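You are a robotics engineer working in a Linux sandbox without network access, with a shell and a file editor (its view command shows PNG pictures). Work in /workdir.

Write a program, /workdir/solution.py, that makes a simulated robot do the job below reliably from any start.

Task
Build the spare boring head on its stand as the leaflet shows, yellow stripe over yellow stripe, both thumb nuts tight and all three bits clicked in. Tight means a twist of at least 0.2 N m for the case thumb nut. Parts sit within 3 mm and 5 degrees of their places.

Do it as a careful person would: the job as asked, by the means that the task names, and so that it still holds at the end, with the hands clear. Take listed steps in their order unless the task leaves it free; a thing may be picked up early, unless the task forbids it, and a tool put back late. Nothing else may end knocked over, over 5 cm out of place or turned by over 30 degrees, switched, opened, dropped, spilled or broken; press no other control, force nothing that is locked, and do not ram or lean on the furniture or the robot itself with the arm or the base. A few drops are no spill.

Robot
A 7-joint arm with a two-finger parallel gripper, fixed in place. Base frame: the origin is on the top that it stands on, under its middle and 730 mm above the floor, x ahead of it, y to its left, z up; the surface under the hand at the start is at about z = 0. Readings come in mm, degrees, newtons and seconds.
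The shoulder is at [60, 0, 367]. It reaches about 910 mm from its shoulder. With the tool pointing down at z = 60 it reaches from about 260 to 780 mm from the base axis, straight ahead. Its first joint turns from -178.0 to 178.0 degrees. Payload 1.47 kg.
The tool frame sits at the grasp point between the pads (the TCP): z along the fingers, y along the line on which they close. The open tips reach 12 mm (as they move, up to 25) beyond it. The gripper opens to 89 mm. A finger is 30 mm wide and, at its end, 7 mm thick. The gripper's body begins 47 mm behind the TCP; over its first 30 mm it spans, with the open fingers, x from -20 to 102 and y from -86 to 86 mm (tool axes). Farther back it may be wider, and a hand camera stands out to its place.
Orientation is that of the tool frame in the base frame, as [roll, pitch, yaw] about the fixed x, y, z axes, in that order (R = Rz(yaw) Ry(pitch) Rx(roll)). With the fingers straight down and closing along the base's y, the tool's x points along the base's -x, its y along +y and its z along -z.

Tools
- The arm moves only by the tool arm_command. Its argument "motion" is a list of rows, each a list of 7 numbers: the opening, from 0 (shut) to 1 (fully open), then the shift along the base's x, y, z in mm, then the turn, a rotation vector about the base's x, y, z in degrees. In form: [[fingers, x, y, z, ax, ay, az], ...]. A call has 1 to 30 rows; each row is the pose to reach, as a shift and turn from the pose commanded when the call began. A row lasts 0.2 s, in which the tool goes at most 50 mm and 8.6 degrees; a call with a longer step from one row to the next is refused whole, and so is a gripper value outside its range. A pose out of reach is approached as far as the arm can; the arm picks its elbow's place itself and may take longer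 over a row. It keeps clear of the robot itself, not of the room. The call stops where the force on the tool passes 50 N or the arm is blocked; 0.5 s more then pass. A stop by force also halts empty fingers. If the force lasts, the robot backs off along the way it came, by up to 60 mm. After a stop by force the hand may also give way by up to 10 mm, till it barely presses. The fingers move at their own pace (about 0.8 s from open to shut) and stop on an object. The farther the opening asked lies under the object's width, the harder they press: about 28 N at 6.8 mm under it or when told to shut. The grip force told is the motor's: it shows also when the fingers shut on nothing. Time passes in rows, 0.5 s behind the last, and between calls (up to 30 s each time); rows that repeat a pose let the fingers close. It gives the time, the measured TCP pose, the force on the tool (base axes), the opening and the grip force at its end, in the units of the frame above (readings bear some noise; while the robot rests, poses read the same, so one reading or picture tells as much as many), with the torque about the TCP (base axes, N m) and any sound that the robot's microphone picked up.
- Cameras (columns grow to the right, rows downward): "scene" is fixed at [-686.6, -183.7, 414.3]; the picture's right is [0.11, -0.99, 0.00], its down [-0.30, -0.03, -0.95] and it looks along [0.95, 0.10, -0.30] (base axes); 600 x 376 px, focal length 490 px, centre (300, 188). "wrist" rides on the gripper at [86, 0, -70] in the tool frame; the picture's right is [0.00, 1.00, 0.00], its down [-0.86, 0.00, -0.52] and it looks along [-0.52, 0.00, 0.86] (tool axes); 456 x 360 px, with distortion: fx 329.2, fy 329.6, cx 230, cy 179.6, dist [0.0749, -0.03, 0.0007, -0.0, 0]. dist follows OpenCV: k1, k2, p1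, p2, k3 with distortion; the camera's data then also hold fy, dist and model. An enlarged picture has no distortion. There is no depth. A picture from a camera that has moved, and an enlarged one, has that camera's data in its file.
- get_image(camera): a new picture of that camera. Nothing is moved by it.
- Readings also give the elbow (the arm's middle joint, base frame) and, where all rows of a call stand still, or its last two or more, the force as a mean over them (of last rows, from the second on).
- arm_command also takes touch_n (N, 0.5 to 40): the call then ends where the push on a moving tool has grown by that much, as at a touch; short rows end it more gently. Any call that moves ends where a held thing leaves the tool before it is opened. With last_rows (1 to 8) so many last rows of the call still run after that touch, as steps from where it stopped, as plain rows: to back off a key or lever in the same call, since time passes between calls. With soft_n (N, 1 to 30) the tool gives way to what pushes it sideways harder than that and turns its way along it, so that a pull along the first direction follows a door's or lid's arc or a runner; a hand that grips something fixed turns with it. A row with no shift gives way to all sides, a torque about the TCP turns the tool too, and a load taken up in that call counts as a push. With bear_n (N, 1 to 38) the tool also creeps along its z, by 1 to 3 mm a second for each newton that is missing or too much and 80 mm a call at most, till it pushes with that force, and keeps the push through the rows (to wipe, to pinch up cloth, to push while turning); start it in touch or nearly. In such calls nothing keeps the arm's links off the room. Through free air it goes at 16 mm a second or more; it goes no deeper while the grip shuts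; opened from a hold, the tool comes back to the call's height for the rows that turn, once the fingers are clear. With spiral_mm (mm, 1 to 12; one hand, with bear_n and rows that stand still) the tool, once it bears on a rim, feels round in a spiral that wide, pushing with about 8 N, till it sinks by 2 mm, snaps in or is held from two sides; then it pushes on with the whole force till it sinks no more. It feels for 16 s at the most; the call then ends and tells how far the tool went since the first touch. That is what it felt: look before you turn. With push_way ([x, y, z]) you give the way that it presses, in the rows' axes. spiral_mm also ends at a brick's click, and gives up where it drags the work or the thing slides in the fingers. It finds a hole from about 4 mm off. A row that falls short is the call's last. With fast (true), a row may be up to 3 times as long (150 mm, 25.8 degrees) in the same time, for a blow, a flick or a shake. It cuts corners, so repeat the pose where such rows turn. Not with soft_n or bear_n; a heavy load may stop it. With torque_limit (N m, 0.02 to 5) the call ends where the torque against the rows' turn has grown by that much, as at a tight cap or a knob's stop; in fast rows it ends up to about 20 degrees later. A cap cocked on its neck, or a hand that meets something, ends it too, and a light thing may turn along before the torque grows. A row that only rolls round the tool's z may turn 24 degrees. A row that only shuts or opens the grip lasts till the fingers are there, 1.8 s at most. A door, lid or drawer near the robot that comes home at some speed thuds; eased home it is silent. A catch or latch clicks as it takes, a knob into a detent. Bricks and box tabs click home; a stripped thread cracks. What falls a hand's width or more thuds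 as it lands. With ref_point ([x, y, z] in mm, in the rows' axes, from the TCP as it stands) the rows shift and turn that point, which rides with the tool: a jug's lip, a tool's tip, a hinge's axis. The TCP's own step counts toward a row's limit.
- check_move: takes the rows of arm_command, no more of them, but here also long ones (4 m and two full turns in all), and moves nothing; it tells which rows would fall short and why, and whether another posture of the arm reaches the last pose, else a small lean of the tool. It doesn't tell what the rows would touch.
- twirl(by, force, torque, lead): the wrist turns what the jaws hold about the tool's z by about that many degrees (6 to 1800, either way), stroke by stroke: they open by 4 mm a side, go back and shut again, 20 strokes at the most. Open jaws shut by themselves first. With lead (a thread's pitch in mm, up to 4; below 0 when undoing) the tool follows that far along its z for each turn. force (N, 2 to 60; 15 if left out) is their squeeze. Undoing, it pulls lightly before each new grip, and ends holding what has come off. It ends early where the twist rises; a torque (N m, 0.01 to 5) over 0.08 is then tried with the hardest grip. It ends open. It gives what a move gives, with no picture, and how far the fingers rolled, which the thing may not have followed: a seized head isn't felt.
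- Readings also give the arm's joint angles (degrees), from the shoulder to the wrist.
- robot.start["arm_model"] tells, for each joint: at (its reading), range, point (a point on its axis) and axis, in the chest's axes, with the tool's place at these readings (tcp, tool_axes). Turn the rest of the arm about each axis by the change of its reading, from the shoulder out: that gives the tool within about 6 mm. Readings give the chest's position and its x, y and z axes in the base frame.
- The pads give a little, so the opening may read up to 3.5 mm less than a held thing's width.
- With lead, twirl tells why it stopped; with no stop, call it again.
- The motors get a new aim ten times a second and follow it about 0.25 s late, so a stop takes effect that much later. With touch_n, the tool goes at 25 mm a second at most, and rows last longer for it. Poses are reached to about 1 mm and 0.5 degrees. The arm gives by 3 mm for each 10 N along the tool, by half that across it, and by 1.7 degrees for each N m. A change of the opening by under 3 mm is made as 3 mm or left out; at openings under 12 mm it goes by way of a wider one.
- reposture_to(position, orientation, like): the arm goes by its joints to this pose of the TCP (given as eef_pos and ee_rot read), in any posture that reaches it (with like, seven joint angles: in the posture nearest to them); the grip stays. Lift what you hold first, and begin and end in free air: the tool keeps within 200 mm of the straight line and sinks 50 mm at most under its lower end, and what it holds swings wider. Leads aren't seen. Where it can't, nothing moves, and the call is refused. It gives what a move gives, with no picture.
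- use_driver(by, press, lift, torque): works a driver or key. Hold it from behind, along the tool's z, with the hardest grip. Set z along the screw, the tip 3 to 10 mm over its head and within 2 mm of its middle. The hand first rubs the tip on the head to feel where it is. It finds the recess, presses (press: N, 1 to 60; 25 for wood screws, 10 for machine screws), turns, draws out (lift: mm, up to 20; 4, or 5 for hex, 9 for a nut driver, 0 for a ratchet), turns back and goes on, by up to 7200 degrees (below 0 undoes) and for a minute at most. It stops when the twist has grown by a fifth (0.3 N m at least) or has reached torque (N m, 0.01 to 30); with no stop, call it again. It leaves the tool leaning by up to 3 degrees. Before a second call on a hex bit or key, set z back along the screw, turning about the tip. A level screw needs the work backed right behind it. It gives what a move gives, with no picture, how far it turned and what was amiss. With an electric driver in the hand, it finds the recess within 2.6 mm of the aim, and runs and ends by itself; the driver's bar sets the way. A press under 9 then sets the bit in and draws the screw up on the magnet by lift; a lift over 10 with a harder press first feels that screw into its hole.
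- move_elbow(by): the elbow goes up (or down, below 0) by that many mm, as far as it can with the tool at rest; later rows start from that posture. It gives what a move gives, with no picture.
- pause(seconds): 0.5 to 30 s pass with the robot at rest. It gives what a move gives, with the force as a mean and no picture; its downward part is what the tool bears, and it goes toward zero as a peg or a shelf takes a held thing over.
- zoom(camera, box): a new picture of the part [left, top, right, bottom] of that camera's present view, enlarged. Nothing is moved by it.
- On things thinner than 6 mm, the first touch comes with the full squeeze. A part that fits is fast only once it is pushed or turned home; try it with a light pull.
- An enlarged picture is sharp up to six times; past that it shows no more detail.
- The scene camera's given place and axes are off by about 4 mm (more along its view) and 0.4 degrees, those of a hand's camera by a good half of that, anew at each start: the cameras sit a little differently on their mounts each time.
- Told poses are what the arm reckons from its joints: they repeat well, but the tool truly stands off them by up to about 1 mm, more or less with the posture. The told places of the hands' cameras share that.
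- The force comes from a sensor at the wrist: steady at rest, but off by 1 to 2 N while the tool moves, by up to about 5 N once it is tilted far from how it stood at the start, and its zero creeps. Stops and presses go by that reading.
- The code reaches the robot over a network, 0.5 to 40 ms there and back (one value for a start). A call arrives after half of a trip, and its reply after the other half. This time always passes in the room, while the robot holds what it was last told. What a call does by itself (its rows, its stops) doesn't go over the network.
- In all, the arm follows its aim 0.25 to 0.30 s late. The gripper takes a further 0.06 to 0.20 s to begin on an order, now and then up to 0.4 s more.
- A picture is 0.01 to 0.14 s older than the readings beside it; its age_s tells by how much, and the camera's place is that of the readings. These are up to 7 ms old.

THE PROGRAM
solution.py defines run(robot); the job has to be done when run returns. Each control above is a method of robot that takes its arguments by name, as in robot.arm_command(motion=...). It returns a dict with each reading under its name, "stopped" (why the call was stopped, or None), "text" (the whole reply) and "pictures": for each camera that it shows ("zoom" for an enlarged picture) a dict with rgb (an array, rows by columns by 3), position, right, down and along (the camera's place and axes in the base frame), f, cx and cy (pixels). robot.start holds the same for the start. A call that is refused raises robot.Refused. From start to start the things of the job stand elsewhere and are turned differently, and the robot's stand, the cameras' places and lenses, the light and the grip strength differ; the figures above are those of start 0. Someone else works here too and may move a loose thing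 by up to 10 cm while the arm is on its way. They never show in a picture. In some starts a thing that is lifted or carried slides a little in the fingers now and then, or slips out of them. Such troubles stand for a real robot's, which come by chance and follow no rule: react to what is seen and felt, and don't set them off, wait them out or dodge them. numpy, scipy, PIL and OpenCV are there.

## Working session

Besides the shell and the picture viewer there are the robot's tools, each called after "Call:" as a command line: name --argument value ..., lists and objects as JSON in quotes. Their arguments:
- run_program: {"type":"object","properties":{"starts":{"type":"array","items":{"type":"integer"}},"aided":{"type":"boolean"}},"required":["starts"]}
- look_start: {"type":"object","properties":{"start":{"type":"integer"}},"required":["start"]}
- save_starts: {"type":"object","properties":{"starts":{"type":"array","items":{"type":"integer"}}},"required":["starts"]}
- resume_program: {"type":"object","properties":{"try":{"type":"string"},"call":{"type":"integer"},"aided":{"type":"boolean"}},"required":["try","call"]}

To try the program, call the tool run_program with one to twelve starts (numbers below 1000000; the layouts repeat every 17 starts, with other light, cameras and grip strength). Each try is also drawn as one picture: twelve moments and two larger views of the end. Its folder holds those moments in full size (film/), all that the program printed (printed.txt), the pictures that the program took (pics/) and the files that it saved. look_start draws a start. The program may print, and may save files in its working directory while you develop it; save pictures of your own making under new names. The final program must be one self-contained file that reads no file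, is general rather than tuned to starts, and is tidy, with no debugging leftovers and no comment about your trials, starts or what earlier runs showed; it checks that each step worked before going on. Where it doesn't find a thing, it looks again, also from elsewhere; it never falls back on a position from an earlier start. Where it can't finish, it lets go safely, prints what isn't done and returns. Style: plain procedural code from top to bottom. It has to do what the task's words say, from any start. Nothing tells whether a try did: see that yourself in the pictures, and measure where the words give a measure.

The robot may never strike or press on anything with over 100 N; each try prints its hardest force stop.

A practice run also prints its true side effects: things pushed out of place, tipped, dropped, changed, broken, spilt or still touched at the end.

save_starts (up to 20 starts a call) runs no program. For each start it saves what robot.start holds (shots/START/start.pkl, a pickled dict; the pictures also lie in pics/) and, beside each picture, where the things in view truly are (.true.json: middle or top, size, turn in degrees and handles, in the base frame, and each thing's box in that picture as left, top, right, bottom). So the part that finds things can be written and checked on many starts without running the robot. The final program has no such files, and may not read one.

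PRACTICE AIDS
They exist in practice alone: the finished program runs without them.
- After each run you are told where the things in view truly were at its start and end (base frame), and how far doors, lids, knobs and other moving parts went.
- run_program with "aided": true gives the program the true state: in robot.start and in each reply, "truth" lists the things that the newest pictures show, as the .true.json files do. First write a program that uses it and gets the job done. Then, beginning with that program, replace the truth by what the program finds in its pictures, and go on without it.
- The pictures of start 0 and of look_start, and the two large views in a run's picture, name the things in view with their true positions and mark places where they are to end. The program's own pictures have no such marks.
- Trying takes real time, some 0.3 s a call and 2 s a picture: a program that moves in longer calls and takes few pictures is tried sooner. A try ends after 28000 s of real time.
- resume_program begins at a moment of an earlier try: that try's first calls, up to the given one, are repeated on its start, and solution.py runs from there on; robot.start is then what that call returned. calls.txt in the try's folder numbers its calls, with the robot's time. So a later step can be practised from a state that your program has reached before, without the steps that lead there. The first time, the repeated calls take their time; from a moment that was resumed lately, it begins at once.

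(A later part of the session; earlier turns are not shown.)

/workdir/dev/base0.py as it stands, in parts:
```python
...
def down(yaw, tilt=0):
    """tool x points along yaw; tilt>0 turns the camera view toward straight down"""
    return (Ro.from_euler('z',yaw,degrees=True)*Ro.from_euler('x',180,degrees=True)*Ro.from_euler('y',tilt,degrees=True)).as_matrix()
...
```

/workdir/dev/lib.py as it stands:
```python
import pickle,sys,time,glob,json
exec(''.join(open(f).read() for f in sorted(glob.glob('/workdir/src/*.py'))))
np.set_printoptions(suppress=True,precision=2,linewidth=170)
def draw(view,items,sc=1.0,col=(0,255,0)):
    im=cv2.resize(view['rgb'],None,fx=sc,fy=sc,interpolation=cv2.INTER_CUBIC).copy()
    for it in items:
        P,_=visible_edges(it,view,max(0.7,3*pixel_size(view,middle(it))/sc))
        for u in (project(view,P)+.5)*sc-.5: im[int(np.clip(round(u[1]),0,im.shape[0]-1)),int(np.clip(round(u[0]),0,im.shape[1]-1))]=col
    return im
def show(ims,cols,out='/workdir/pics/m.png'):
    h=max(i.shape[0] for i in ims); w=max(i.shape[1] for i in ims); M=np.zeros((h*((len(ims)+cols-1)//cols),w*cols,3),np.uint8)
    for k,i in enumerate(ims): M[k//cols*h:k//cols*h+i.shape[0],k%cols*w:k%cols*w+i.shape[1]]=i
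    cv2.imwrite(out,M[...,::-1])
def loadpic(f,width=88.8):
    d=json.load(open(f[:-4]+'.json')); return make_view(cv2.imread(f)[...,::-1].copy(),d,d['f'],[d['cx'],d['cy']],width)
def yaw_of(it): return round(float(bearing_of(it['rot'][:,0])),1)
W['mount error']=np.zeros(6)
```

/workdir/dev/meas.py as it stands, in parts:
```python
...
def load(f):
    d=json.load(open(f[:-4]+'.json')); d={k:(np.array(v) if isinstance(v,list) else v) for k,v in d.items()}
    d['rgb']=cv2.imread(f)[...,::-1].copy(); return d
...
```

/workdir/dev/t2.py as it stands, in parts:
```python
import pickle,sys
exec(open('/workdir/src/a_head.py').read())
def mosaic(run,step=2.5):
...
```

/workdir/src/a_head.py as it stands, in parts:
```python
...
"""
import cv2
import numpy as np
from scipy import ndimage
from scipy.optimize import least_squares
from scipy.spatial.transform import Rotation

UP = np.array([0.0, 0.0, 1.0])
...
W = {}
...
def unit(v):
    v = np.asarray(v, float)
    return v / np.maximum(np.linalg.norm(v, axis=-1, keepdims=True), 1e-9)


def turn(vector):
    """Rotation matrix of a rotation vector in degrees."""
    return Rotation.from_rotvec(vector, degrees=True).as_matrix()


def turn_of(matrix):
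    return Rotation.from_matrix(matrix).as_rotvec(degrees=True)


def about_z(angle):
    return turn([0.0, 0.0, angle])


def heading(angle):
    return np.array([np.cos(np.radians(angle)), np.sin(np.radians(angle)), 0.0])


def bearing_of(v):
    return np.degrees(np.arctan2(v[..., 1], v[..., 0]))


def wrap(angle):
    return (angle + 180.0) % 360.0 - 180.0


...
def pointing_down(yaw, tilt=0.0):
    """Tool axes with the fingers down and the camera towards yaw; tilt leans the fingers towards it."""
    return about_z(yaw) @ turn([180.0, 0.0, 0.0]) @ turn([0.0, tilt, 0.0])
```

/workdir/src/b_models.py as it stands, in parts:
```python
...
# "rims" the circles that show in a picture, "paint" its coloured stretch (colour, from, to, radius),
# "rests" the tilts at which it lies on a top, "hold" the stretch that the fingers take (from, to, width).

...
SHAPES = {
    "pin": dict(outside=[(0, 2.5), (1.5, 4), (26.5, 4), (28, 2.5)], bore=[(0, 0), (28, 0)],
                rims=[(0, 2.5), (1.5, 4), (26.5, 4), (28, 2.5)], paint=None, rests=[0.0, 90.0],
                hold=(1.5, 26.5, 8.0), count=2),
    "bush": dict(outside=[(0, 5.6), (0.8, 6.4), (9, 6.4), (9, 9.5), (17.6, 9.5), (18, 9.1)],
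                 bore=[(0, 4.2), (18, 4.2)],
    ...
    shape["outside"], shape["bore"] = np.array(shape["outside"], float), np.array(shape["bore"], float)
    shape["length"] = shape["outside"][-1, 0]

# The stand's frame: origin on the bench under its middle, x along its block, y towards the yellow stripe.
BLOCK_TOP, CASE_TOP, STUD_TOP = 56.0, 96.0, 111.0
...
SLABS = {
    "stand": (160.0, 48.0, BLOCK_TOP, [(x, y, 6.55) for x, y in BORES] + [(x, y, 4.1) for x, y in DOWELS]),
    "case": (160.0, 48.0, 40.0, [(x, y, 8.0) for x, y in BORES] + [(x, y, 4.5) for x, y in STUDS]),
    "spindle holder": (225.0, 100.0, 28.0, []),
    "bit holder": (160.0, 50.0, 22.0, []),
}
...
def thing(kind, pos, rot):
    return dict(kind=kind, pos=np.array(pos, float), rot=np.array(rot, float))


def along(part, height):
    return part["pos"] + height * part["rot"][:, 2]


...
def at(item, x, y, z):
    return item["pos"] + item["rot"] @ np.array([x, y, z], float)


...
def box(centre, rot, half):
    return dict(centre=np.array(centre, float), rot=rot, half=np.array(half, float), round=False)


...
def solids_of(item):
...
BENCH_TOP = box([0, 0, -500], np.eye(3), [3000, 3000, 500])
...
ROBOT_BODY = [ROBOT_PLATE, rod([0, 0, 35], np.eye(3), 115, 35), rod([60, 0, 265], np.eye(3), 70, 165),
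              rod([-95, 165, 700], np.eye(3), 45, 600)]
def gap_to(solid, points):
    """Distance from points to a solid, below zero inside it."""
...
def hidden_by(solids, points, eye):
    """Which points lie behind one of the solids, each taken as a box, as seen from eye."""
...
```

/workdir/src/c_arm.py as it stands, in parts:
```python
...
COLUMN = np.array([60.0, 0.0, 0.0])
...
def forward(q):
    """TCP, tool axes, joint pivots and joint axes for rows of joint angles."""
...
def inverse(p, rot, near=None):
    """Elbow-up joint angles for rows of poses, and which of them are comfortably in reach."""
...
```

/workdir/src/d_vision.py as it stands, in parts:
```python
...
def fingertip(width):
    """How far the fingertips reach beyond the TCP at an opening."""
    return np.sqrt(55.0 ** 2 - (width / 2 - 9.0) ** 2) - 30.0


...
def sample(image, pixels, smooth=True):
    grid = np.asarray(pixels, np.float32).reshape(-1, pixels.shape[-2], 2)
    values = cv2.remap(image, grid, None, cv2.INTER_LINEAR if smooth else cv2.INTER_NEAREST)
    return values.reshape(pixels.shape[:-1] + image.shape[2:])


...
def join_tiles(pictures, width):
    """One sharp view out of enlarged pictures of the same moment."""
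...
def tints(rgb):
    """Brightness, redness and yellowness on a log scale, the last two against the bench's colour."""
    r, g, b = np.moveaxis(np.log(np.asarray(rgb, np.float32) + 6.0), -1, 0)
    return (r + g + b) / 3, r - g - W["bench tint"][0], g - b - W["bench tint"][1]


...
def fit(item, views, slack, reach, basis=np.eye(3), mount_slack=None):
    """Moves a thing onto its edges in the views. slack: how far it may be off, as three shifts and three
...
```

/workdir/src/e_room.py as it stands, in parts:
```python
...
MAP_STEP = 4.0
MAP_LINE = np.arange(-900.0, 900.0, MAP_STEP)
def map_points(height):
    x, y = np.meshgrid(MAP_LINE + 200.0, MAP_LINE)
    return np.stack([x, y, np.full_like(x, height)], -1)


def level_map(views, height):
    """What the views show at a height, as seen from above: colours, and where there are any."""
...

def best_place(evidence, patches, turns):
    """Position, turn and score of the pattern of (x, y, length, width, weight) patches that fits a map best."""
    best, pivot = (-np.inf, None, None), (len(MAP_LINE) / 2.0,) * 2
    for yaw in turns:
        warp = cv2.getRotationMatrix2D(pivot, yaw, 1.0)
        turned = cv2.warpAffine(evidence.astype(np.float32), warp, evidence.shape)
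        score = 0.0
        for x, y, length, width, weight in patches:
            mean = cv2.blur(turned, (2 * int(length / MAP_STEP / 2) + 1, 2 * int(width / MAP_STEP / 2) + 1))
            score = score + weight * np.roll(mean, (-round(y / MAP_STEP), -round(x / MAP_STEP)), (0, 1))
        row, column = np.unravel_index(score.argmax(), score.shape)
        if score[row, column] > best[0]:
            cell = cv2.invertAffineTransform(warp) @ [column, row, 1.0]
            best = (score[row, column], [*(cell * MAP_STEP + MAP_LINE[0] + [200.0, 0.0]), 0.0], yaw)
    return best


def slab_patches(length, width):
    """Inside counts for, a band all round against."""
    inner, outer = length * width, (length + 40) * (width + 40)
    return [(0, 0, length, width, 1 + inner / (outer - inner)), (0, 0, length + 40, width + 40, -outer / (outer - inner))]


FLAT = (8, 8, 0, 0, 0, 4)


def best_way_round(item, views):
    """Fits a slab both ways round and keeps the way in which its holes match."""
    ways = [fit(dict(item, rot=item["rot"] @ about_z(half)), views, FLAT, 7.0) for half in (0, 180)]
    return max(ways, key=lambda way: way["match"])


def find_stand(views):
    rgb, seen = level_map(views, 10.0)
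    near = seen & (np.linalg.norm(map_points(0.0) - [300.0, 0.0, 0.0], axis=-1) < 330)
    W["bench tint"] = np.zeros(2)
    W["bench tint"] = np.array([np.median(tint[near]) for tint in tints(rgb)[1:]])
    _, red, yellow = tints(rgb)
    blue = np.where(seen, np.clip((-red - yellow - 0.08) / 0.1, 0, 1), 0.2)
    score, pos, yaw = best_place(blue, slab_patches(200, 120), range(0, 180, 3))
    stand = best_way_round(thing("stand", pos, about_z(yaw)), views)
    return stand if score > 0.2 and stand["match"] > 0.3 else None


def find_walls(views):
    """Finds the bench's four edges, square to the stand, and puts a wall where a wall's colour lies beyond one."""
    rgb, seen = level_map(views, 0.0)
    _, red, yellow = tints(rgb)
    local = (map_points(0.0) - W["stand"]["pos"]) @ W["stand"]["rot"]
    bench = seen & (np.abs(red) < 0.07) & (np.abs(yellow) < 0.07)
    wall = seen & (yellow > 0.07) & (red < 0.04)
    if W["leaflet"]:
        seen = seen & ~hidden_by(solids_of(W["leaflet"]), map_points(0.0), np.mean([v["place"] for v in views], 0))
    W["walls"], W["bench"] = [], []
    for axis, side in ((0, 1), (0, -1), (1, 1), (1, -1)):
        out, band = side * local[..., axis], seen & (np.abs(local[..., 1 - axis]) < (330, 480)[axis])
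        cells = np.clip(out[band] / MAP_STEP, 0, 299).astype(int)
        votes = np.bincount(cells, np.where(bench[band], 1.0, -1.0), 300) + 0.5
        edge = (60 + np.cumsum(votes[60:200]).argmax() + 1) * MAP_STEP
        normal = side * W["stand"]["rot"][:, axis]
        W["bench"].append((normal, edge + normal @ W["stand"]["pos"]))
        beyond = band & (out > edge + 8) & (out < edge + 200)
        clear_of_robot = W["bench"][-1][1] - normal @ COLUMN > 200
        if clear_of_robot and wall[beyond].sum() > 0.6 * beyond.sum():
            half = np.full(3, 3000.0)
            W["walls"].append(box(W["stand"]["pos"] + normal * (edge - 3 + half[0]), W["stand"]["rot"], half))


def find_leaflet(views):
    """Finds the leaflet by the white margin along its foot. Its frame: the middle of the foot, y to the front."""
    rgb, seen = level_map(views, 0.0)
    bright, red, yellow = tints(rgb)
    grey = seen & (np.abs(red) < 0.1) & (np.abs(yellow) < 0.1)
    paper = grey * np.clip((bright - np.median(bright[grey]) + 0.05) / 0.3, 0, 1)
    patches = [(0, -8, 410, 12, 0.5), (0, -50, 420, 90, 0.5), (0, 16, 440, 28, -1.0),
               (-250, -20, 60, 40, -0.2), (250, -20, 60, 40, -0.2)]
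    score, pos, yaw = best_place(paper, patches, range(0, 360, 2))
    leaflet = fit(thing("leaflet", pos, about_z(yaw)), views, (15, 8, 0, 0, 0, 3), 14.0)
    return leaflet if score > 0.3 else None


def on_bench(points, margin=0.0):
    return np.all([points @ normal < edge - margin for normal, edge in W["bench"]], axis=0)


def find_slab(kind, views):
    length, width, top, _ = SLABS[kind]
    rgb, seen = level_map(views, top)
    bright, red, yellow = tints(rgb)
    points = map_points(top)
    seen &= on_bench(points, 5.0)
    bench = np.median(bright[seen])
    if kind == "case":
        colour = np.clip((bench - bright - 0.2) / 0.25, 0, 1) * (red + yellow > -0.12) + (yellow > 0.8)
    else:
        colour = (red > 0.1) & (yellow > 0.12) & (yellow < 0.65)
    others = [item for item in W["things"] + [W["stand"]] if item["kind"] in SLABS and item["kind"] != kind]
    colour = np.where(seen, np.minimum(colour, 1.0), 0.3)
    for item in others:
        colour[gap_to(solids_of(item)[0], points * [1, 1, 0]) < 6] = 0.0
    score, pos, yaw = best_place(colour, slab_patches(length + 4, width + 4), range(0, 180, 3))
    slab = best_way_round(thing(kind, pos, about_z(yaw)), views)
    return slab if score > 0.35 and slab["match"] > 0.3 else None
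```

```bash
cd /workdir
cat > src/f_motion.py <<'E'


# ---------------------------------------------------------------- keeping the hand and the arm clear

def finger_points(width):
    """Points all over the two fingers, as (x, y, z, radius) in the tool frame."""
    points = []
    for back in (0, 4, 8, 13, 19, 26, 34, 43):
        inner, outer = width / 2, width / 2 + 7.0 + 0.45 * back
        outline = [(x, y) for x in np.linspace(-15, 15, 9) for y in (inner, outer)]
        outline += [(x, y) for x in (-15, 15) for y in np.linspace(inner, outer, 4 + back // 15)[1:-1]]
        points += [(x, side * y, fingertip(width) - back, 0.0) for x, y in outline for side in (-1, 1)]
    return np.array(points)


def hand_balls(width, fingers=False):
    """Balls that cover the hand behind the fingers, or with them, and leave a little room."""
    tip, half = fingertip(width), width / 2
    pairs = [(0, half + 20, tip - 58, 25), (0, max(half + 26, 40), -58, 23), (0, 13, -67, 23), (0, 17, -112, 44),
             (0, 12, -150, 46), (-40, 10, -115, 24), (92, 6, -84, 30), (62, 0, -115, 24)]
    if fingers:
        pairs += [(x, half + 4 + 0.22 * back, tip - back, 9 + 0.2 * back) for x in (-8, 8) for back in (7, 20, 36)]
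    return np.array([(x, side * y, z, r) for x, y, z, r in pairs for side in (-1, 1)], float)


def held_balls():
    held = W["held"]
    if held is None:
        return np.zeros((0, 4))
    if held["kind"] == "case":
        return np.array([[*at(held, x, y, z), 17] for x in range(-68, 69, 17) for y in (-12, 12) for z in (12, 28)])
    return np.array([[*along(held, h), r + 1] for h, r in SHAPES[held["kind"]]["outside"]])


def obstacles(*without):
    things = [item for item in W["things"] if not any(item is other for other in without)]
    return [solid for item in things for solid in solids_of(item)] + W["walls"] + ROBOT_BODY + [BENCH_TOP]


def least_gap(centres, radii, solids, enough):
    """For each row of balls, the smallest gap to any of the solids, up to enough."""
    gaps = np.full(len(centres), float(enough))
    hubs = centres.mean(axis=1)
    reach = (np.linalg.norm(centres - hubs[:, None], axis=-1) + radii).max(axis=1)
    for solid in solids:
        rows = gap_to(solid, hubs) - reach < gaps
        if rows.any():
            gaps[rows] = np.minimum(gaps[rows], (gap_to(solid, centres[rows]) - radii).min(axis=1))
    return gaps


def tool_gap(p, rot, balls, solids, enough=30.0):
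    return least_gap(p[:, None] + balls[:, :3] @ rot.transpose(0, 2, 1), balls[:, 3], solids, enough)


def arm_gap(q, solids, enough=30.0):
    tcp, tool, pivots, _ = forward(q)
    elbow, wrist = pivots[:, 3], pivots[:, 5]
    centres = [elbow + share * (wrist - elbow) for share in (0.0, 0.25, 0.5, 0.75, 1.0)]
    centres += [tcp - back * tool[:, :, 2] for back in (245.0, 195.0)]
    return least_gap(np.stack(centres, 1), np.array([85, 95, 85, 70, 68, 58, 50.0]), solids, enough)


def body_gap(q, solids, width=None):
    """The smallest gap that the arm, the hand and what it holds leave at each row of joint angles."""
    tcp, tool, _, _ = forward(q)
    balls = np.vstack([hand_balls(width or W["now"]["grip_width"], True), held_balls()])
    return np.minimum(tool_gap(tcp, tool, balls, solids), arm_gap(q, solids))


# ---------------------------------------------------------------- moving

def note(reply):
    W["now"] = reply
    W["heard"] += " ".join(line for line in reply["text"].splitlines() if line.startswith("heard"))
    return reply


def measured_pose():
    return np.array(W["now"]["eef_pos"]), Rotation.from_euler("xyz", W["now"]["ee_rot"], degrees=True).as_matrix()


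def joints():
    return np.array(W["now"]["joint angles"])


def felt():
    """The force on the tool beyond what it bore in free air."""
    mean = re.search(r"mean force: \[(.*?)\]", W["now"]["text"])
    return np.array(mean.group(1).split(",") if mean else W["now"]["ft_force"], float) - W["free force"]


def tare():
    W["free force"] = W["free force"] + felt()


def opening_of(width):
    """The gripper's value for a width; for None, the one that leaves the fingers as they are."""
    if width is not None:
        W["shut"] = width == 0
    elif W["shut"]:
        width = 0.0
    return float(np.clip((W["now"]["grip_width"] if width is None else width) / W["full width"], 0.0, 1.0))


def command(rows, **options):
    return note(W["robot"].arm_command(motion=np.asarray(rows, float).tolist(), **options))


def move(p=None, rot=None, width=None, pace=35.0, rest=1, **options):
    """A short straight move. Tells whether it ran to its end."""
    start, start_rot = W["aim"]
    p, rot = start if p is None else p, start_rot if rot is None else rot
    step = np.r_[p - start, turn_of(rot @ start_rot.T)]
    count = int(np.clip(np.ceil(max(np.linalg.norm(step[:3]) / pace, np.linalg.norm(step[3:]) / 7.0)), 1, 30 - rest))
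    shares = np.minimum(np.arange(1, count + rest + 1) / count, 1.0)
    reply = command(np.c_[np.full(len(shares), opening_of(width)), shares[:, None] * step], **options)
    if reply["stopped"] and "as much as was asked" in reply["text"]:
        way = unit(step[:3])
        W["aim"] = start + way * (way @ (measured_pose()[0] - start)), measured_pose()[1]
    else:
        W["aim"] = measured_pose() if reply["stopped"] else (p, rot)
    return not reply["stopped"]


def shift(step, **options):
    return move(W["aim"][0] + step, **options)


def move_exactly(p, rot, pace=35.0):
    """A move in free air that is corrected until the readings agree with it."""
    if not move(p, rot, pace=pace, rest=2):
        return False
    for _ in range(3):
        now, now_rot = measured_pose()
        if np.linalg.norm((p - now) * [1, 1, 0.5]) < 0.35 and np.linalg.norm(turn_of(rot @ now_rot.T)) < 0.5:
            break
        move(W["aim"][0] + 0.8 * (p - now), turn(0.8 * turn_of(rot @ now_rot.T)) @ W["aim"][1])
    return True


def set_fingers(width):
    move(width=width, rest=1)


def relax():
    """Gives way until the tool bears no load."""
    for _ in range(6):
        if np.linalg.norm(felt()) < 1.6:
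            break
        shift(felt() * 0.33 + 0.15 * felt()[2] * outward(), rest=2)
    W["aim"] = measured_pose()


def outward():
    """The way in which the tool creeps when it presses down."""
    return unit((W["aim"][0] - COLUMN) * [1, 1, 0])


def swing(q, pose=None, splits=2):
    """Goes by the joints to a posture. Tells whether it got there."""
    p, rot = pose or [part[0] for part in forward(q)[:2]]
    try:
        reply = note(W["robot"].reposture_to(position=p.tolist(), like=q.tolist(),
                                             orientation=Rotation.from_matrix(rot).as_euler("xyz", degrees=True).tolist()))
    except W["robot"].Refused:
        return splits > 0 and swing((joints() + q) / 2, None, splits - 1) and swing(q, pose, splits - 1)
    W["aim"] = measured_pose() if reply["stopped"] else (p, rot)
    return not reply["stopped"]


def tucked(q):
    """The posture with the hand high up and close to the column."""
    return np.r_[q[0], W["tucked"][1:6], q[6]]


def ways_out(q):
    """Ways, as lists of postures, from a posture up into free air."""
    p, rot = (part[0] for part in forward(q)[:2])
    lift = max(245.0 - p[2], 50.0)
    inward = unit((COLUMN - p) * [1, 1, 0])
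    steps = np.array([0.6 * lift * UP, lift * UP, lift * -rot[:, 2] + 60 * inward, (lift + 110) * UP])
    raised, good = inverse(p + steps, [rot] * len(steps), q)
    ways = [[]] + [[posture] for posture in raised[good]]
    return ways + [way + [tucked(q)] for way in ways]


def route_to(goal, solids):
    """The shortest of the ways to a posture that keeps clear of everything, or None."""
    here = joints()
    routes = [np.array([here] + out + back[::-1] + [goal]) for out in ways_out(here) for back in ways_out(goal)]
    end_gaps, ends = body_gap(np.array([here, goal]), solids), forward(np.array([here, goal]))[0]
    known = {}
    for route in sorted(routes, key=lambda r: (np.abs(np.diff(r, axis=0)).max(axis=1) + 25).sum()):
        for a, b in zip(route[:-1], route[1:]):
            key = a.tobytes() + b.tobytes()
            if key not in known:
                q = np.linspace(a, b, int(np.abs(b - a).max() / 2.5) + 6)
                away = np.linalg.norm(forward(q)[0][:, None] - ends, axis=-1)
                known[key] = np.all(body_gap(q, solids) >= np.minimum((end_gaps - 3 + 0.12 * away).min(axis=1), 22.0))
            if not known[key]:
                break
        else:
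            return route[1:]
    return None


def travel(p, rot):
    """Takes the hand through free air to a pose. Tells whether it got there."""
    goal, good = inverse(p, rot)
    route = route_to(goal[0], obstacles()) if good[0] else None
    if route is None:
        return False
    return all(swing(q) for q in route[:-1]) and swing(route[-1], (p, rot))
E
cat > src/g_grasp.py <<'E'


# ---------------------------------------------------------------- choosing how to hold a thing
# A grip is (lean, height, side, depth, spare): the fingers lean by that much against the thing's axis and take it
# at a height on it, which then lies side mm off the pads' middle and depth mm behind their tips; before and after,
# they stand spare mm wider than the thing.

SPINS = np.arange(0.0, 360.0, 7.5)
HOLDS = {"pin": (8.0, [(23, 6)], [(14, 3), (19, 3)]),
         "bush": (19.0, [(15.5, 4.5)], [(13.5, 4)]),
         "drive spindle": (15.0, [(57, 10), (62, 6)], [(56, 5), (61, 5)]),
         "side spindle": (15.0, [(48, 10), (53, 6)], [(47, 5), (52, 5)]),
         "bearing": (21.0, [(7.5, 4.5)], [(8, 3.5)]),
         "case": (48.0, [(32, 12)], [(30, 10)]),
         "nut": (26.0, [(12, 6)], [(12, 5)]),
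         "drill": (10.0, [(30, 5)], [(30, 4)]),
         "cup bit": (35.0, [(49.5, 6)], [(49.5, 6)])}


def grips_for(kind):
    """All grips of a kind of thing, with what each costs: straight, central and roomy ones first."""
    _, straight, leaning = HOLDS[kind]
    leans = [0.0] + [sign * lean for lean in (12, 20, 27, 35, 45, 55, 70, 90, 110, 125, 135, 145, 160) for sign in (1, -1)]
    grips = []
    for lean in leans + [180.0]:
        spots = straight if lean == 0 else leaning if lean != 180 else [(leaning[0][0], 5)]
        for rank, (height, depth) in enumerate(spots):
            for side in (0.0, 5.0, -5.0, 9.0, -9.0):
                for spare in (9.0, 5.0):
                    cost = (lean != 0) * 2.5 + abs(lean) / 12 + abs(side) / 6 + rank + (spare < 9) * 0.7
                    grips.append((cost, (lean, height, side, depth, spare)))
    return sorted(grips)


def tool_poses(item, grip, spins):
    """Where the tool stands when it holds a thing with a grip, for each turn about the thing's axis."""
    lean, height, side, depth, _ = grip
    rot = item["rot"] @ turn(np.outer(spins, UP)) @ pointing_down(0.0, lean)
    return along(item, height) - rot @ [side, 0.0, fingertip(HOLDS[item["kind"]][0]) - depth], rot


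def finger_gap(p, rot, widths, solids):
    """The gap that the fingers leave at these openings. A top that they come down on may be nearer than a side."""
    points = np.vstack([finger_points(width) for width in widths])
    return tool_gap(p + 1.5 * UP, rot, points, solids, 8.0)


def rate_poses(p, rot, widths, solids, ways, least=1.2):
    """What each pose of the tool costs; infinite where the hand or the arm has no room, there or at the end of one
    of the ways (steps in the base frame) that lead off from it."""
    costs = np.full(len(p), np.inf)
    rows = np.flatnonzero((rot[:, 2, 2] < -0.52) & (np.abs(rot[:, 2, 1]) < 0.45))
    ways = [np.broadcast_to(way, p.shape) for way in ways]
    if len(rows):
        room = tool_gap(p[rows], rot[rows], hand_balls(max(widths)), solids, 15.0)
        rows, room = rows[room > 0], room[room > 0]
    if len(rows):
        gaps = finger_gap(p[rows], rot[rows], widths, solids)
        for way in ways:
            for length in (6.0, 16.0, 35.0):
                gaps = np.minimum(gaps, finger_gap(p[rows] + length * unit(way[rows]), rot[rows], widths[-1:], solids))
        rows, room, gaps = rows[gaps > least], room[gaps > least], gaps[gaps > least]
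    if len(rows):
        q, good = inverse(p[rows], rot[rows])
        room = np.minimum(room, arm_gap(q, solids, 15.0))
        for way in ways:
            above, fine = inverse(p[rows] + way[rows], rot[rows], q)
            good &= fine & (body_gap(above, solids, max(widths)) > 0)
        strain = np.maximum(np.abs(q[:, 6]) - 120, 0) / 40 + np.abs(wrap(q[:, 4])) / 60 + np.abs(q[:, 6]) / 400
        costs[rows] = np.where(good & (room > 0), 9 / gaps + 6 / (room + 2) + strain + 4 * np.abs(rot[rows, 2, 1]), np.inf)
    return costs


def spins_of(kind):
    return np.array([0.0, 180.0]) if kind == "case" else SPINS


def rate_taking(item, grip, solids, least):
    p, rot = tool_poses(item, grip, spins_of(item["kind"]))
    width = HOLDS[item["kind"]][0]
    return rate_poses(p, rot, [width, width + grip[4]], solids, [-60 * rot[:, :, 2], 50 * UP], least)


def rate_placing(goal, grip, solids):
    p, rot = tool_poses(goal, grip, spins_of(goal["kind"]))
    width = HOLDS[goal["kind"]][0]
    return rate_poses(p, rot, [width, width + 5.0], solids, [-45 * rot[:, :, 2], (goal.get("travel", 0) + 30) * UP])


def plan_move(item, goals, straight=False, least=1.2):
    """The best way to take a thing and set it at one of the goals: a dict of grip, the two spins and the goal."""
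    solids, best = obstacles(item), None
    for cost, grip in grips_for(item["kind"]):
        if straight and grip[0] != 0 or best and cost + 3.6 > best["cost"]:
            break
        fitting = [goal for goal in goals if tool_poses(goal, grip, SPINS)[1][:, 2, 2].min() < -0.52]
        taking = rate_taking(item, grip, solids, least) if fitting else np.array([np.inf])
        if best and cost + taking.min() + 1.6 > best["cost"] or np.isinf(taking.min()):
            continue
        for goal in fitting:
            placing = rate_placing(goal, grip, solids)
            total = cost + taking.min() + placing.min()
            if total < (best["cost"] if best else np.inf):
                spins = spins_of(item["kind"])
                best = dict(cost=total, grip=grip, goal=goal, take=spins[taking.argmin()], put=spins[placing.argmin()])
    return best


def resting(kind, tilt, yaw, spot):
    """A part that rests with its middle over a spot, its axis tilted towards yaw."""
    shape = SHAPES[kind]
    rot = about_z(yaw) @ turn([0.0, tilt, 0.0])
    heights, radii = shape["outside"].T
    lowest = np.min(heights * np.cos(np.radians(tilt)) - radii * np.sin(np.radians(tilt)))
    pos = np.asarray(spot, float) - rot[:, 2] * shape["length"] / 2
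    pos[2] = spot[2] - lowest
    return thing(kind, pos, rot)


def free_spots(item, count=3):
    """Places on the bench with much room round them, in easy reach."""
    spots = np.array([COLUMN + r * heading(a) for r in range(300, 600, 35) for a in range(-100, 101, 5)])
    solids = obstacles(item)[:-1]
    room = np.min([gap_to(solid, spots + height * UP) for solid in solids for height in (10, 120)], axis=0)
    merit = np.minimum(room, 150) - 0.15 * np.abs(np.linalg.norm(spots - COLUMN, axis=1) - 430)
    merit -= 0.02 * np.linalg.norm(spots - W["stand"]["pos"], axis=1) + 1000 * ~on_bench(spots, 90.0)
    chosen = []
    for _ in range(count):
        chosen.append(spots[merit.argmax()])
        merit[np.linalg.norm(spots - chosen[-1], axis=1) < 80] -= 1000
    return chosen


def plan_next_move(item, seat):
    """Straight into its seat if that can be done; else onto the bench, nearer to upright, for a better grip."""
    kind = item["kind"]
    for least in (1.2, -1.5):
        plan = plan_move(item, [seat], kind in ("bearing", "nut", "bush"), least)
        if plan:
            return plan
        spots = free_spots(item)
        if kind == "case":
            stages = [[thing(kind, spot, about_z(bearing_of(spot - COLUMN))) for spot in spots]]
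        else:
            lying = [resting(kind, SHAPES[kind]["lies"], bearing_of(spot - COLUMN) + yaw, spot)
                     for spot in spots[:2] for yaw in (0, 180, 90, -90)]
            stages = [[resting(kind, 0.0, 0.0, spot) for spot in spots]] * (kind not in ("drill", "cup bit")) + [lying]
        for goals in stages:
            plan = plan_move(item, goals, False, least)
            if plan:
                return plan
    return None
E
python3 - <<'E'
import re
p='/workdir/src/a_head.py'; s=open(p).read()
s=s.replace("import cv2\n","import re\n\nimport cv2\n").replace("from scipy.optimize import least_squares\n",""); open(p,'w').write(s)
p='/workdir/src/b_models.py'; s=open(p).read()
s=re.sub(r'hold=\([^)]*\), ','',s)
s=s.replace('''    shape["length"] = shape["outside"][-1, 0]
''','''    shape["length"] = shape["outside"][-1, 0]
    shape["lies"] = min(shape["rests"], key=lambda tilt: abs(tilt - 92))
''').replace(''', "hold" the stretch that the fingers take (from, to, width).''','.')
open(p,'w').write(s)
E
grep -n "count=" src/b_models.py; python3 -c "
import pickle; s=pickle.load(open('/workdir/shots/11/start.pkl','rb')); print(s['arm_model']['range'], s.keys())"; grep -h "as much as was asked" runs/009_start11/printed.txt | head -1 | grep -o '"stopped.*'
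```

```text
15:                count=1 if colour == "black" else 2)
21:                count=2),
25:                 rests=[0.0, 180.0, 90.0, 71.0], count=3),
30:                    rests=[0.0, 180.0, 90.0], count=3),
33:                rests=[0.0, 180.0, 90.0], count=2),
36:                  paint=("orange", 21, 50, 3.5), rests=[0.0, 90.0], count=2),
39:                    rests=[74.5, 0.0, 165.0], count=1),
[[-175.0, 175.0], [-116.0, 118.0], [-175.0, 175.0], [-3.0, 181.0], [-175.0, 175.0], [-95.0, 178.0], [-175.0, 175.0]] dict_keys(['stopped', 'text', 'time_s', 'eef_pos', 'ee_rot', 'ft_force', 'moment', 'grip_width', 'grip_force', 'joint angles', 'elbow', 'chest position', 'chest axes', 'pictures', 'arm_model'])
"stopped in row 6: the force on the tool changed by as much as was asked; the commanded pose now lies on the row's line, as far along as the tool got"]
```

```bash
cd /workdir; cat > dev/t4.py <<'E'
exec(open('/workdir/dev/lib.py').read())
ims=[]
for run in ('010_start2','010_start34'):
    D=pickle.load(open(f'/workdir/runs/{run}/pano.pkl','rb'))
    views=[join_tiles([d['pic'] for d in D if d['k']==k],88.8) for k in range(9)]
    W['things']=[]; st=find_stand(views); print(st['pos'],yaw_of(st),st['match'],W['bench tint'])
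    print({t['name']:(t['centre'],t['yaw']) for d in D for t in (d['truth'] or []) if t['size'][0]>100})
    rgb,seen=level_map(views,0.0); b,r,y=tints(rgb)
    t=np.dstack([128+r*500,128+y*500,(b-3.5)*120])*seen[...,None]
    ims+=[rgb.astype(np.uint8)[::-1],t.clip(0,255).astype(np.uint8)[::-1]]
show(ims,4)
E
python3 dev/t4.py
```

```text
[401.88 138.43   0.  ] 0.1 0.3390165428258716 [0.07 0.07]
{'gear case': ([190.0, 306.0, 20.0], 150.0), 'bit holder': ([171.0, 125.0, 11.0], 178.0)}
[ 254.26 -113.48    0.  ] 47.0 0.34987933411393607 [0.05 0.04]
{'gear case': ([-50.0, -226.0, 20.0], 55.0)}
```

View /workdir/pics/m.png

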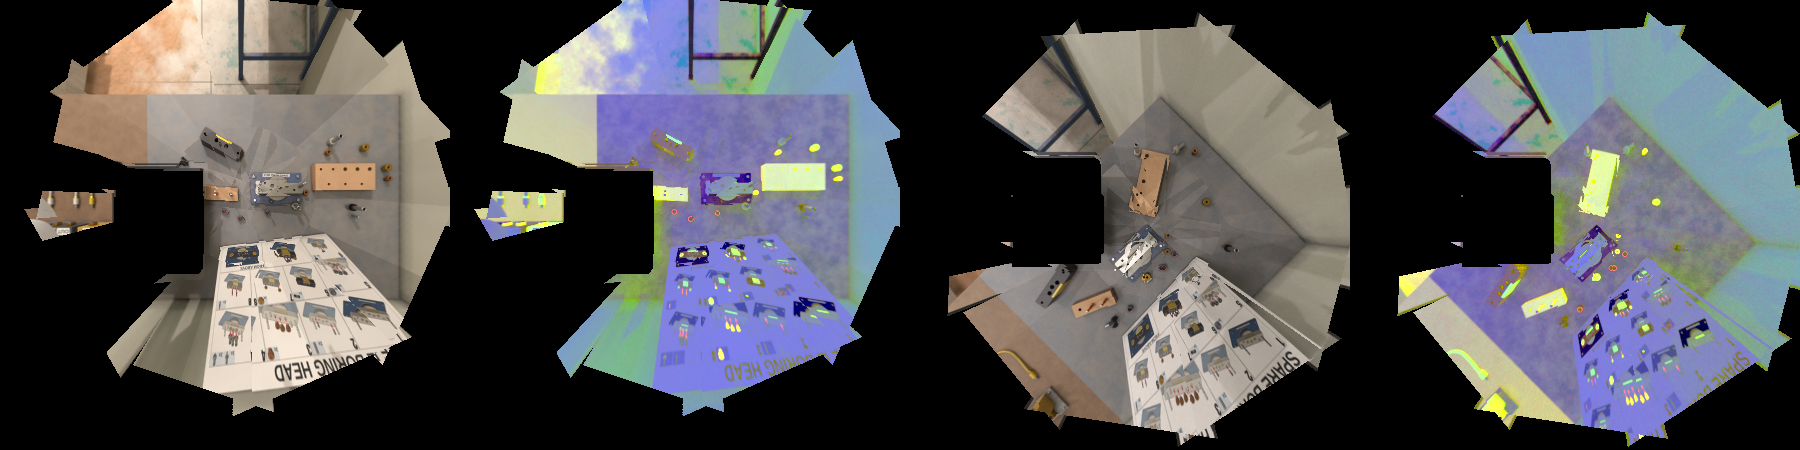

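```bash
cd /workdir; python3 - <<'E'
p='/workdir/src/e_room.py'; s=open(p).read()
a=s.index("def find_walls"); b=s.index("def on_bench")
s=s[:a]+'''def find_leaflet(views):
    """Finds the leaflet behind the stand by the white margin along its foot. Its frame: the middle of the foot,
    y to the front."""
    rgb, seen = level_map(views, 0.0)
    bright, red, yellow = tints(rgb)
    local = (map_points(0.0) - W["stand"]["pos"]) @ W["stand"]["rot"]
    seen &= (local[..., 1] < -70) & (local[..., 1] > -480) & (np.abs(local[..., 0]) < 480)
    paper = seen * np.clip(bright - ndimage.minimum_filter(np.where(seen, bright, 9.0), 15), 0, 0.6)
    paper *= (np.abs(red) < 0.1) & (np.abs(yellow) < 0.1)
    patches = [(0, -8, 410, 12, 1.0), (0, 12, 440, 20, -1.0), (-232, -8, 36, 12, -0.4), (232, -8, 36, 12, -0.4)]
    score, pos, yaw = best_place(paper, patches, bearing_of(W["stand"]["rot"][:, 0]) + np.arange(-40, 41))
    leaflet = fit(thing("leaflet", pos, about_z(yaw)), views, (15, 8, 0, 0, 0, 3), 14.0)
    return leaflet if score > 0.15 else None


def find_walls(views):
    """Finds the bench's four edges, square to the stand, and puts a wall where a wall's colour lies beyond one."""
    rgb, seen = level_map(views, 0.0)
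    colours = np.stack(tints(rgb), -1) * [0.25, 1.0, 1.0]
    eye = np.mean([view["place"] for view in views], axis=0)
    seen &= ~hidden_by([solid for item in W["things"] for solid in solids_of(item)], map_points(0.0), eye)
    colours[ndimage.binary_dilation(~seen, iterations=2)] = np.nan
    W["walls"], W["bench"] = [], []
    for axis, side in ((0, 1), (0, -1), (1, 1), (1, -1)):
        normal, lengthwise = side * W["stand"]["rot"][:, axis], W["stand"]["rot"][:, 1 - axis]
        out = np.arange(230.0, 680.0, 2.0)
        grid = W["stand"]["pos"] + out[:, None, None] * normal + np.linspace(-1, 1, 90)[:, None] * (330, 470)[axis] * lengthwise
        strips = np.ma.masked_invalid(sample(colours, (grid[..., :2] - [200.0, 0.0] - MAP_LINE[0]) / MAP_STEP, False))
        changes = strips[10:] - strips[:-10]
        steps = np.ma.median(changes, axis=1).filled(0.0)
        sizes = np.linalg.norm(steps, axis=1) * np.clip(changes[..., 0].count(axis=1) / 25, 0, 1)
        first = np.argmax(sizes > 0.5 * sizes.max())
        best = first + ndimage.uniform_filter1d(sizes, 9)[first:first + 14].argmax()
        edge = (out[best + 5] if sizes.max() > 0.025 else out[-1]) + normal @ W["stand"]["pos"]
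        W["bench"].append((normal, edge))
        beyond = np.ma.median(strips[best + 12:best + 60].reshape(-1, 3), axis=0).filled(1.0)
        if beyond[1] < 0.03 and beyond[2] > 0.03 and edge - normal @ COLUMN > 200:
            W["walls"].append(box(normal * (edge + 2996.0), W["stand"]["rot"], [3000.0] * 3))


'''+s[b:]
s=s.replace('''    stand = best_way_round(thing("stand", pos, about_z(yaw)), views)
    return stand if score > 0.2 and stand["match"] > 0.3 else None''','''    stand = best_way_round(thing("stand", pos, about_z(yaw)), views)
    return stand if score > 0.2 and stand["match"] > 0.2 else None''')
s=s.replace('''    others = [item for item in W["things"] + [W["stand"]] if''','''    others = [item for item in W["things"] if''')
s=s.replace('''slab["match"] > 0.3''','''slab["match"] > 0.2''')
open(p,'w').write(s)
E
cat > dev/t3.py <<'E'
exec(open('/workdir/dev/lib.py').read())
ims=[]
for run in ('010_start2','010_start34'):
    D=pickle.load(open(f'/workdir/runs/{run}/pano.pkl','rb')); t=time.time(); W['mount error']=np.zeros(6)
    views=[join_tiles([d['pic'] for d in D if d['k']==k],88.8) for k in range(9)]
    W['things']=[]; st=find_stand(views); print([round(fit(dict(st,rot=st['rot']@about_z(h)),views,FLAT,7)['match'],2) for h in (0,180)])
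    st=fit(st,views,(8,8,0,0,0,4),4.0,mount_slack=(2,2,2,.4,.4,.4)); W['stand']=st; W['things']=[st]
    print(st['pos'],yaw_of(st),st['match'],W['mount error'],time.time()-t)
    W['leaflet']=L=find_leaflet(views); print(at(L,0,-96,0),yaw_of(L),L['match'],time.time()-t); W['things'].append(L)
    find_walls(views); print([(n[:2],round(e)) for n,e in W['bench']],len(W['walls']),time.time()-t)
    for k in ('spindle holder','bit holder','case'):
        s=find_slab(k,views); print(k,s and (s['pos'],yaw_of(s),s['match']),time.time()-t)
        if s: W['things'].append(s)
E
python3 dev/t3.py; python3 -c "
import json
for n in (2,0):
  print({t['name']:(t['centre'],t['yaw']) for f in ('scene','wrist') for t in json.load(open(f'shots/{n}/pics/000_{f}.true.json'))['things'] if max(t['size'])>100})"
```

```text
[np.float64(0.33), np.float64(0.29)]
[399.32 142.29   0.  ] 0.2 0.8435031783455975 [ 0.91  0.65  4.04  0.24 -0.14 -0.05] 2.650542974472046
[340.84 -20.85   0.  ] 3.9 0.16785691542015618 3.210118293762207
[(array([1., 0.]), 898), (array([-1., -0.]), 118), (array([-0.,  1.]), 523), (array([ 0., -1.]), 537)] 2 3.754716157913208
spindle holder (array([654.06, 188.25,   0.  ]), 0.3, np.float64(0.8632737490229112)) 4.199283599853516
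bit holder (array([170.29, 124.47,   0.  ]), -2.3, np.float64(0.762068336822724)) 4.714177846908569
case None 5.265833616256714
[np.float64(0.34), np.float64(0.3)]
[ 252.69 -111.93    0.  ] 45.1 0.8106980164844659 [ 0.61 -1.22  1.54 -0.28 -0.06  0.04] 2.629694700241089
[ 306.89 -279.9     0.  ] 44.9 0.3593385647412028 3.1751766204833984
[(array([0.71, 0.71]), 601), (array([-0.71, -0.71]), 413), (array([-0.71,  0.71]), 284), (array([ 0.71, -0.71]), 704)] 2 3.700779914855957
spindle holder (array([293.74, 155.1 ,   0.  ]), -102.6, np.float64(0.899830171283214)) 4.19817042350769
bit holder (array([  88.39, -300.33,    0.  ]), -158.4, np.float64(0.9319854284901551)) 4.658739328384399
case (array([ 610.34, -215.89,    0.  ]), 138.7, np.float64(0.2674943986837629)) 5.199482440948486
{'gear case': ([190.0, 306.0, 20.0], 150.0), 'spindle holder': ([655.0, 187.0, 14.0], -180.0), 'bit holder': ([171.0, 125.0, 11.0], 178.0), 'leaflet': ([403.0, -156.0, 133.0], -173.0)}
{'gear case': ([-50.0, -226.0, 20.0], 55.0), 'spindle holder': ([294.0, 156.0, 14.0], -103.0)}
```

```bash
cd /workdir; python3 - <<'E'
p='/workdir/src/e_room.py'; s=open(p).read()
a=s.index("def best_place"); b=s.index("def slab_patches")
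s=s[:a]+'''def best_places(evidence, patches, turns, count=1):
    """Scores, positions and turns at which a pattern of (x, y, length, width, weight) patches fits a map best."""
    found, pivot = [], (len(MAP_LINE) / 2.0,) * 2
    for yaw in turns:
        warp = cv2.getRotationMatrix2D(pivot, float(yaw), 1.0)
        turned = cv2.warpAffine(evidence.astype(np.float32), warp, evidence.shape, borderMode=cv2.BORDER_REPLICATE)
        score = 0.0
        for x, y, length, width, weight in patches:
            mean = cv2.blur(turned, (2 * int(length / MAP_STEP / 2) + 1, 2 * int(width / MAP_STEP / 2) + 1))
            score = score + weight * np.roll(mean, (-round(y / MAP_STEP), -round(x / MAP_STEP)), (0, 1))
        for _ in range(count):
            row, column = np.unravel_index(score.argmax(), score.shape)
            cell = cv2.invertAffineTransform(warp) @ [column, row, 1.0]
            found.append((score[row, column], np.r_[cell * MAP_STEP + MAP_LINE[0] + [200.0, 0.0], 0.0], yaw))
            score[max(row - 3, 0):row + 4, max(column - 3, 0):column + 4] = -np.inf
    places = []
    for score, pos, yaw in sorted(found, key=lambda place: -place[0]):
        if len(places) < count and all(np.linalg.norm(pos - p) > 10 or abs(wrap(yaw - y)) > 8 for _, p, y in places):
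            places.append((score, pos, yaw))
    return places


'''+s[b:]
a=s.index("def best_way_round"); b=s.index("def find_walls")
s=s[:a]+'''MOUNT_SLACK = (2.0, 2.0, 3.0, 0.35, 0.35, 0.35)


def find_stand(views):
    """Finds the stand by its blue plate and tells by its holes which way round it is. This also calibrates the camera."""
    rgb, seen = level_map(views, 10.0)
    near = seen & (np.linalg.norm(map_points(0.0) - [300.0, 0.0, 0.0], axis=-1) < 330)
    W["bench tint"] = np.zeros(2)
    W["bench tint"] = np.array([np.median(tint[near]) for tint in tints(rgb)[1:]])
    _, red, yellow = tints(rgb)
    blue = np.where(seen, np.clip((-red - yellow - 0.08) / 0.1, 0, 1), 0.2)
    ways = []
    for _, pos, yaw in best_places(blue, slab_patches(200, 120), range(0, 180, 3), 3):
        for half in (0, 180):
            W["mount error"] = np.zeros(6)
            stand = fit(thing("stand", pos, about_z(yaw + half)), views, FLAT, 8.0, mount_slack=MOUNT_SLACK)
            ways.append((fit(stand, views, FLAT, 4.0, mount_slack=MOUNT_SLACK), W["mount error"]))
    stand, W["mount error"] = max(ways, key=lambda way: way[0]["match"])
    return stand if stand["match"] > 0.5 else None


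def find_leaflet(views):
    """Finds the leaflet behind the stand by the white margin along its foot. Its frame: the middle of the foot,
    y to the front."""
    rgb, seen = level_map(views, 0.0)
    local = (map_points(0.0) - W["stand"]["pos"]) @ W["stand"]["rot"]
    seen &= (local[..., 1] < -60) & (local[..., 1] > -420) & (np.abs(local[..., 0]) < 480)
    bright = tints(rgb)[0]
    bright = np.clip(np.where(seen, bright, np.percentile(bright[seen], 25)), *np.percentile(bright[seen], [25, 90]))
    patches = [(0, -8, 410, 10, 1.0), (0, 8, 410, 10, -1.0), (0, -60, 410, 100, 0.3), (0, 40, 410, 60, -0.3),
               (-232, -8, 36, 10, -0.2), (232, -8, 36, 10, -0.2), (-192, -8, 36, 10, 0.2), (192, -8, 36, 10, 0.2)]
    places = best_places(bright, patches, bearing_of(W["stand"]["rot"][:, 0]) + np.arange(-40, 41), 3)
    leaflet = max((fit(thing("leaflet", pos, about_z(yaw)), views, (15, 8, 0, 0, 0, 3), 14.0) for _, pos, yaw in places),
                  key=lambda item: item["match"])
    return leaflet if leaflet["match"] > 0.3 else None


'''+s[b:]
a=s.index("def find_slab")
s=s[:a]+'''def find_slab(kind, views):
    """Finds a wooden holder by its colour, or the case by its dark top and yellow stripe."""
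    length, width, top, _ = SLABS[kind]
    rgb, seen = level_map(views, top)
    bright, red, yellow = tints(rgb)
    points = map_points(0.0)
    seen &= on_bench(points, 5.0)
    if kind == "case":
        dark = np.clip((np.median(bright[seen]) - bright) / 0.4, 0, 1)
        colour = np.where(yellow > 0.7, -1.0, np.where(np.abs(red) + np.abs(yellow) < 0.25, dark, 0.0))
        patches = [(0, -4, 156, 36, 1.0), (0, 20, 52, 10, -0.8), (-56, 20, 40, 6, 0.3), (56, 20, 40, 6, 0.3)]
    else:
        colour = 1.0 * ((red > 0.1) & (yellow > 0.12) & (yellow < 0.65))
        patches = slab_patches(length + 4, width + 4)
    colour = np.where(seen, colour, 0.2)
    for item in W["things"]:
        if item["kind"] not in SHAPES and item["kind"] != kind:
            colour[hidden_by(solids_of(item), points, views[0]["place"])] = 0.0
    places = best_places(colour, patches, range(0, 360 if kind == "case" else 180, 3), 4)
    slab = max((fit(thing(kind, pos, about_z(yaw)), views, FLAT, 7.0) for _, pos, yaw in places), key=lambda item: item["match"])
    return slab if slab["match"] > 0.45 else None
'''
s=s.replace("FLAT = (8, 8, 0, 0, 0, 4)\n\n\nMOUNT","FLAT = (8, 8, 0, 0, 0, 4)\nMOUNT")
open(p,'w').write(s)
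E
cat > dev/t3.py <<'E'
exec(open('/workdir/dev/lib.py').read())
ims=[]
for run in ('010_start2','010_start34'):
    D=pickle.load(open(f'/workdir/runs/{run}/pano.pkl','rb')); t=time.time(); W['mount error']=np.zeros(6)
    views=[join_tiles([d['pic'] for d in D if d['k']==k],88.8) for k in range(9)]
    W['things']=[]; st=find_stand(views); W['stand']=st; W['things']=[st]
    print(st['pos'],yaw_of(st),st['match'],W['mount error'],time.time()-t)
    W['leaflet']=L=find_leaflet(views); print(at(L,0,-96,0),yaw_of(L),L['match'],time.time()-t); W['things'].append(L)
    find_walls(views); print([(n[:2],round(e)) for n,e in W['bench']],len(W['walls']),time.time()-t)
    for k in ('spindle holder','bit holder','case'):
        s=find_slab(k,views); print(k,s and (s['pos'],yaw_of(s),s['match']),time.time()-t)
        if s: W['things'].append(s)
E
python3 dev/t3.py
```

```text
[399.2 142.3  -0. ] 0.2 0.8470983612299423 [ 0.96  0.79  4.69  0.2  -0.14 -0.04] 3.048980474472046
[ 403.85 -157.14    0.  ] 7.2 0.7057054881605307 3.7592051029205322
[(array([1., 0.]), 898), (array([-1., -0.]), 116), (array([-0.,  1.]), 521), (array([ 0., -1.]), 311)] 3 4.308563470840454
spindle holder (array([653.67, 188.21,   0.  ]), 0.2, np.float64(0.8980861587909861)) 5.018194913864136
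bit holder (array([170.31, 124.46,   0.  ]), -2.3, np.float64(0.7667356673103838)) 5.807889461517334
case (array([189.23, 305.49,   0.  ]), -29.5, np.float64(0.8226891642717258)) 6.787916898727417
[ 252.63 -111.86    0.  ] 45.0 0.8110476098595093 [ 0.63 -1.32  1.77 -0.28 -0.05  0.01] 2.6481618881225586
[ 405.19 -350.04    0.  ] 46.7 0.8168603074550571 3.3026657104492188
[(array([0.71, 0.71]), 601), (array([-0.71, -0.71]), 413), (array([-0.71,  0.71]), 284), (array([ 0.71, -0.71]), 704)] 3 3.7846438884735107
spindle holder (array([293.85, 155.07,   0.  ]), 77.4, np.float64(0.8953791074584356)) 4.486394882202148
bit holder (array([  88.23, -300.08,    0.  ]), 21.6, np.float64(0.9320097531928452)) 5.13657808303833
case None 6.041730642318726
```

```bash
cd /workdir; cat > dev/t4.py <<'E'
exec(open('/workdir/dev/lib.py').read())
ims=[]
for run,k in (('010_start2',3),('010_start34',0)):
    D=pickle.load(open(f'/workdir/runs/{run}/pano.pkl','rb'))
    views=[join_tiles([d['pic'] for d in D if d['k']==k],88.8) for k in range(9)]
    W['things']=[]; st=find_stand(views); W['stand']=st; W['things']=[st]; W['things'].append(find_leaflet(views)); find_walls(views)
    print([(w['centre']/3500).round(1) for w in W['walls']])
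    rgb,seen=level_map(views,0.0); im=cv2.resize(np.clip(rgb*1.3,0,255).astype(np.uint8),None,fx=2,fy=2)
    for n,e in W['bench']:
        t=np.cross(UP,n)
        for s in np.arange(-900,900,25):
            p=n*e+t*s; c=((p[:2]-[200,0]+900)/2).round().astype(int)+1; cv2.circle(im,tuple(map(int,c)),1,(255,0,0),-1)
    ims.append(im[::-1][100:800])
show(ims,2)
E
python3 dev/t4.py
```

```text
[array([1.1, 0. , 0. ]), array([-0.,  1.,  0.]), array([ 0. , -0.9, -0. ])]
[array([0.7, 0.7, 0. ]), array([-0.7,  0.7,  0. ]), array([ 0.7, -0.7, -0. ])]
```

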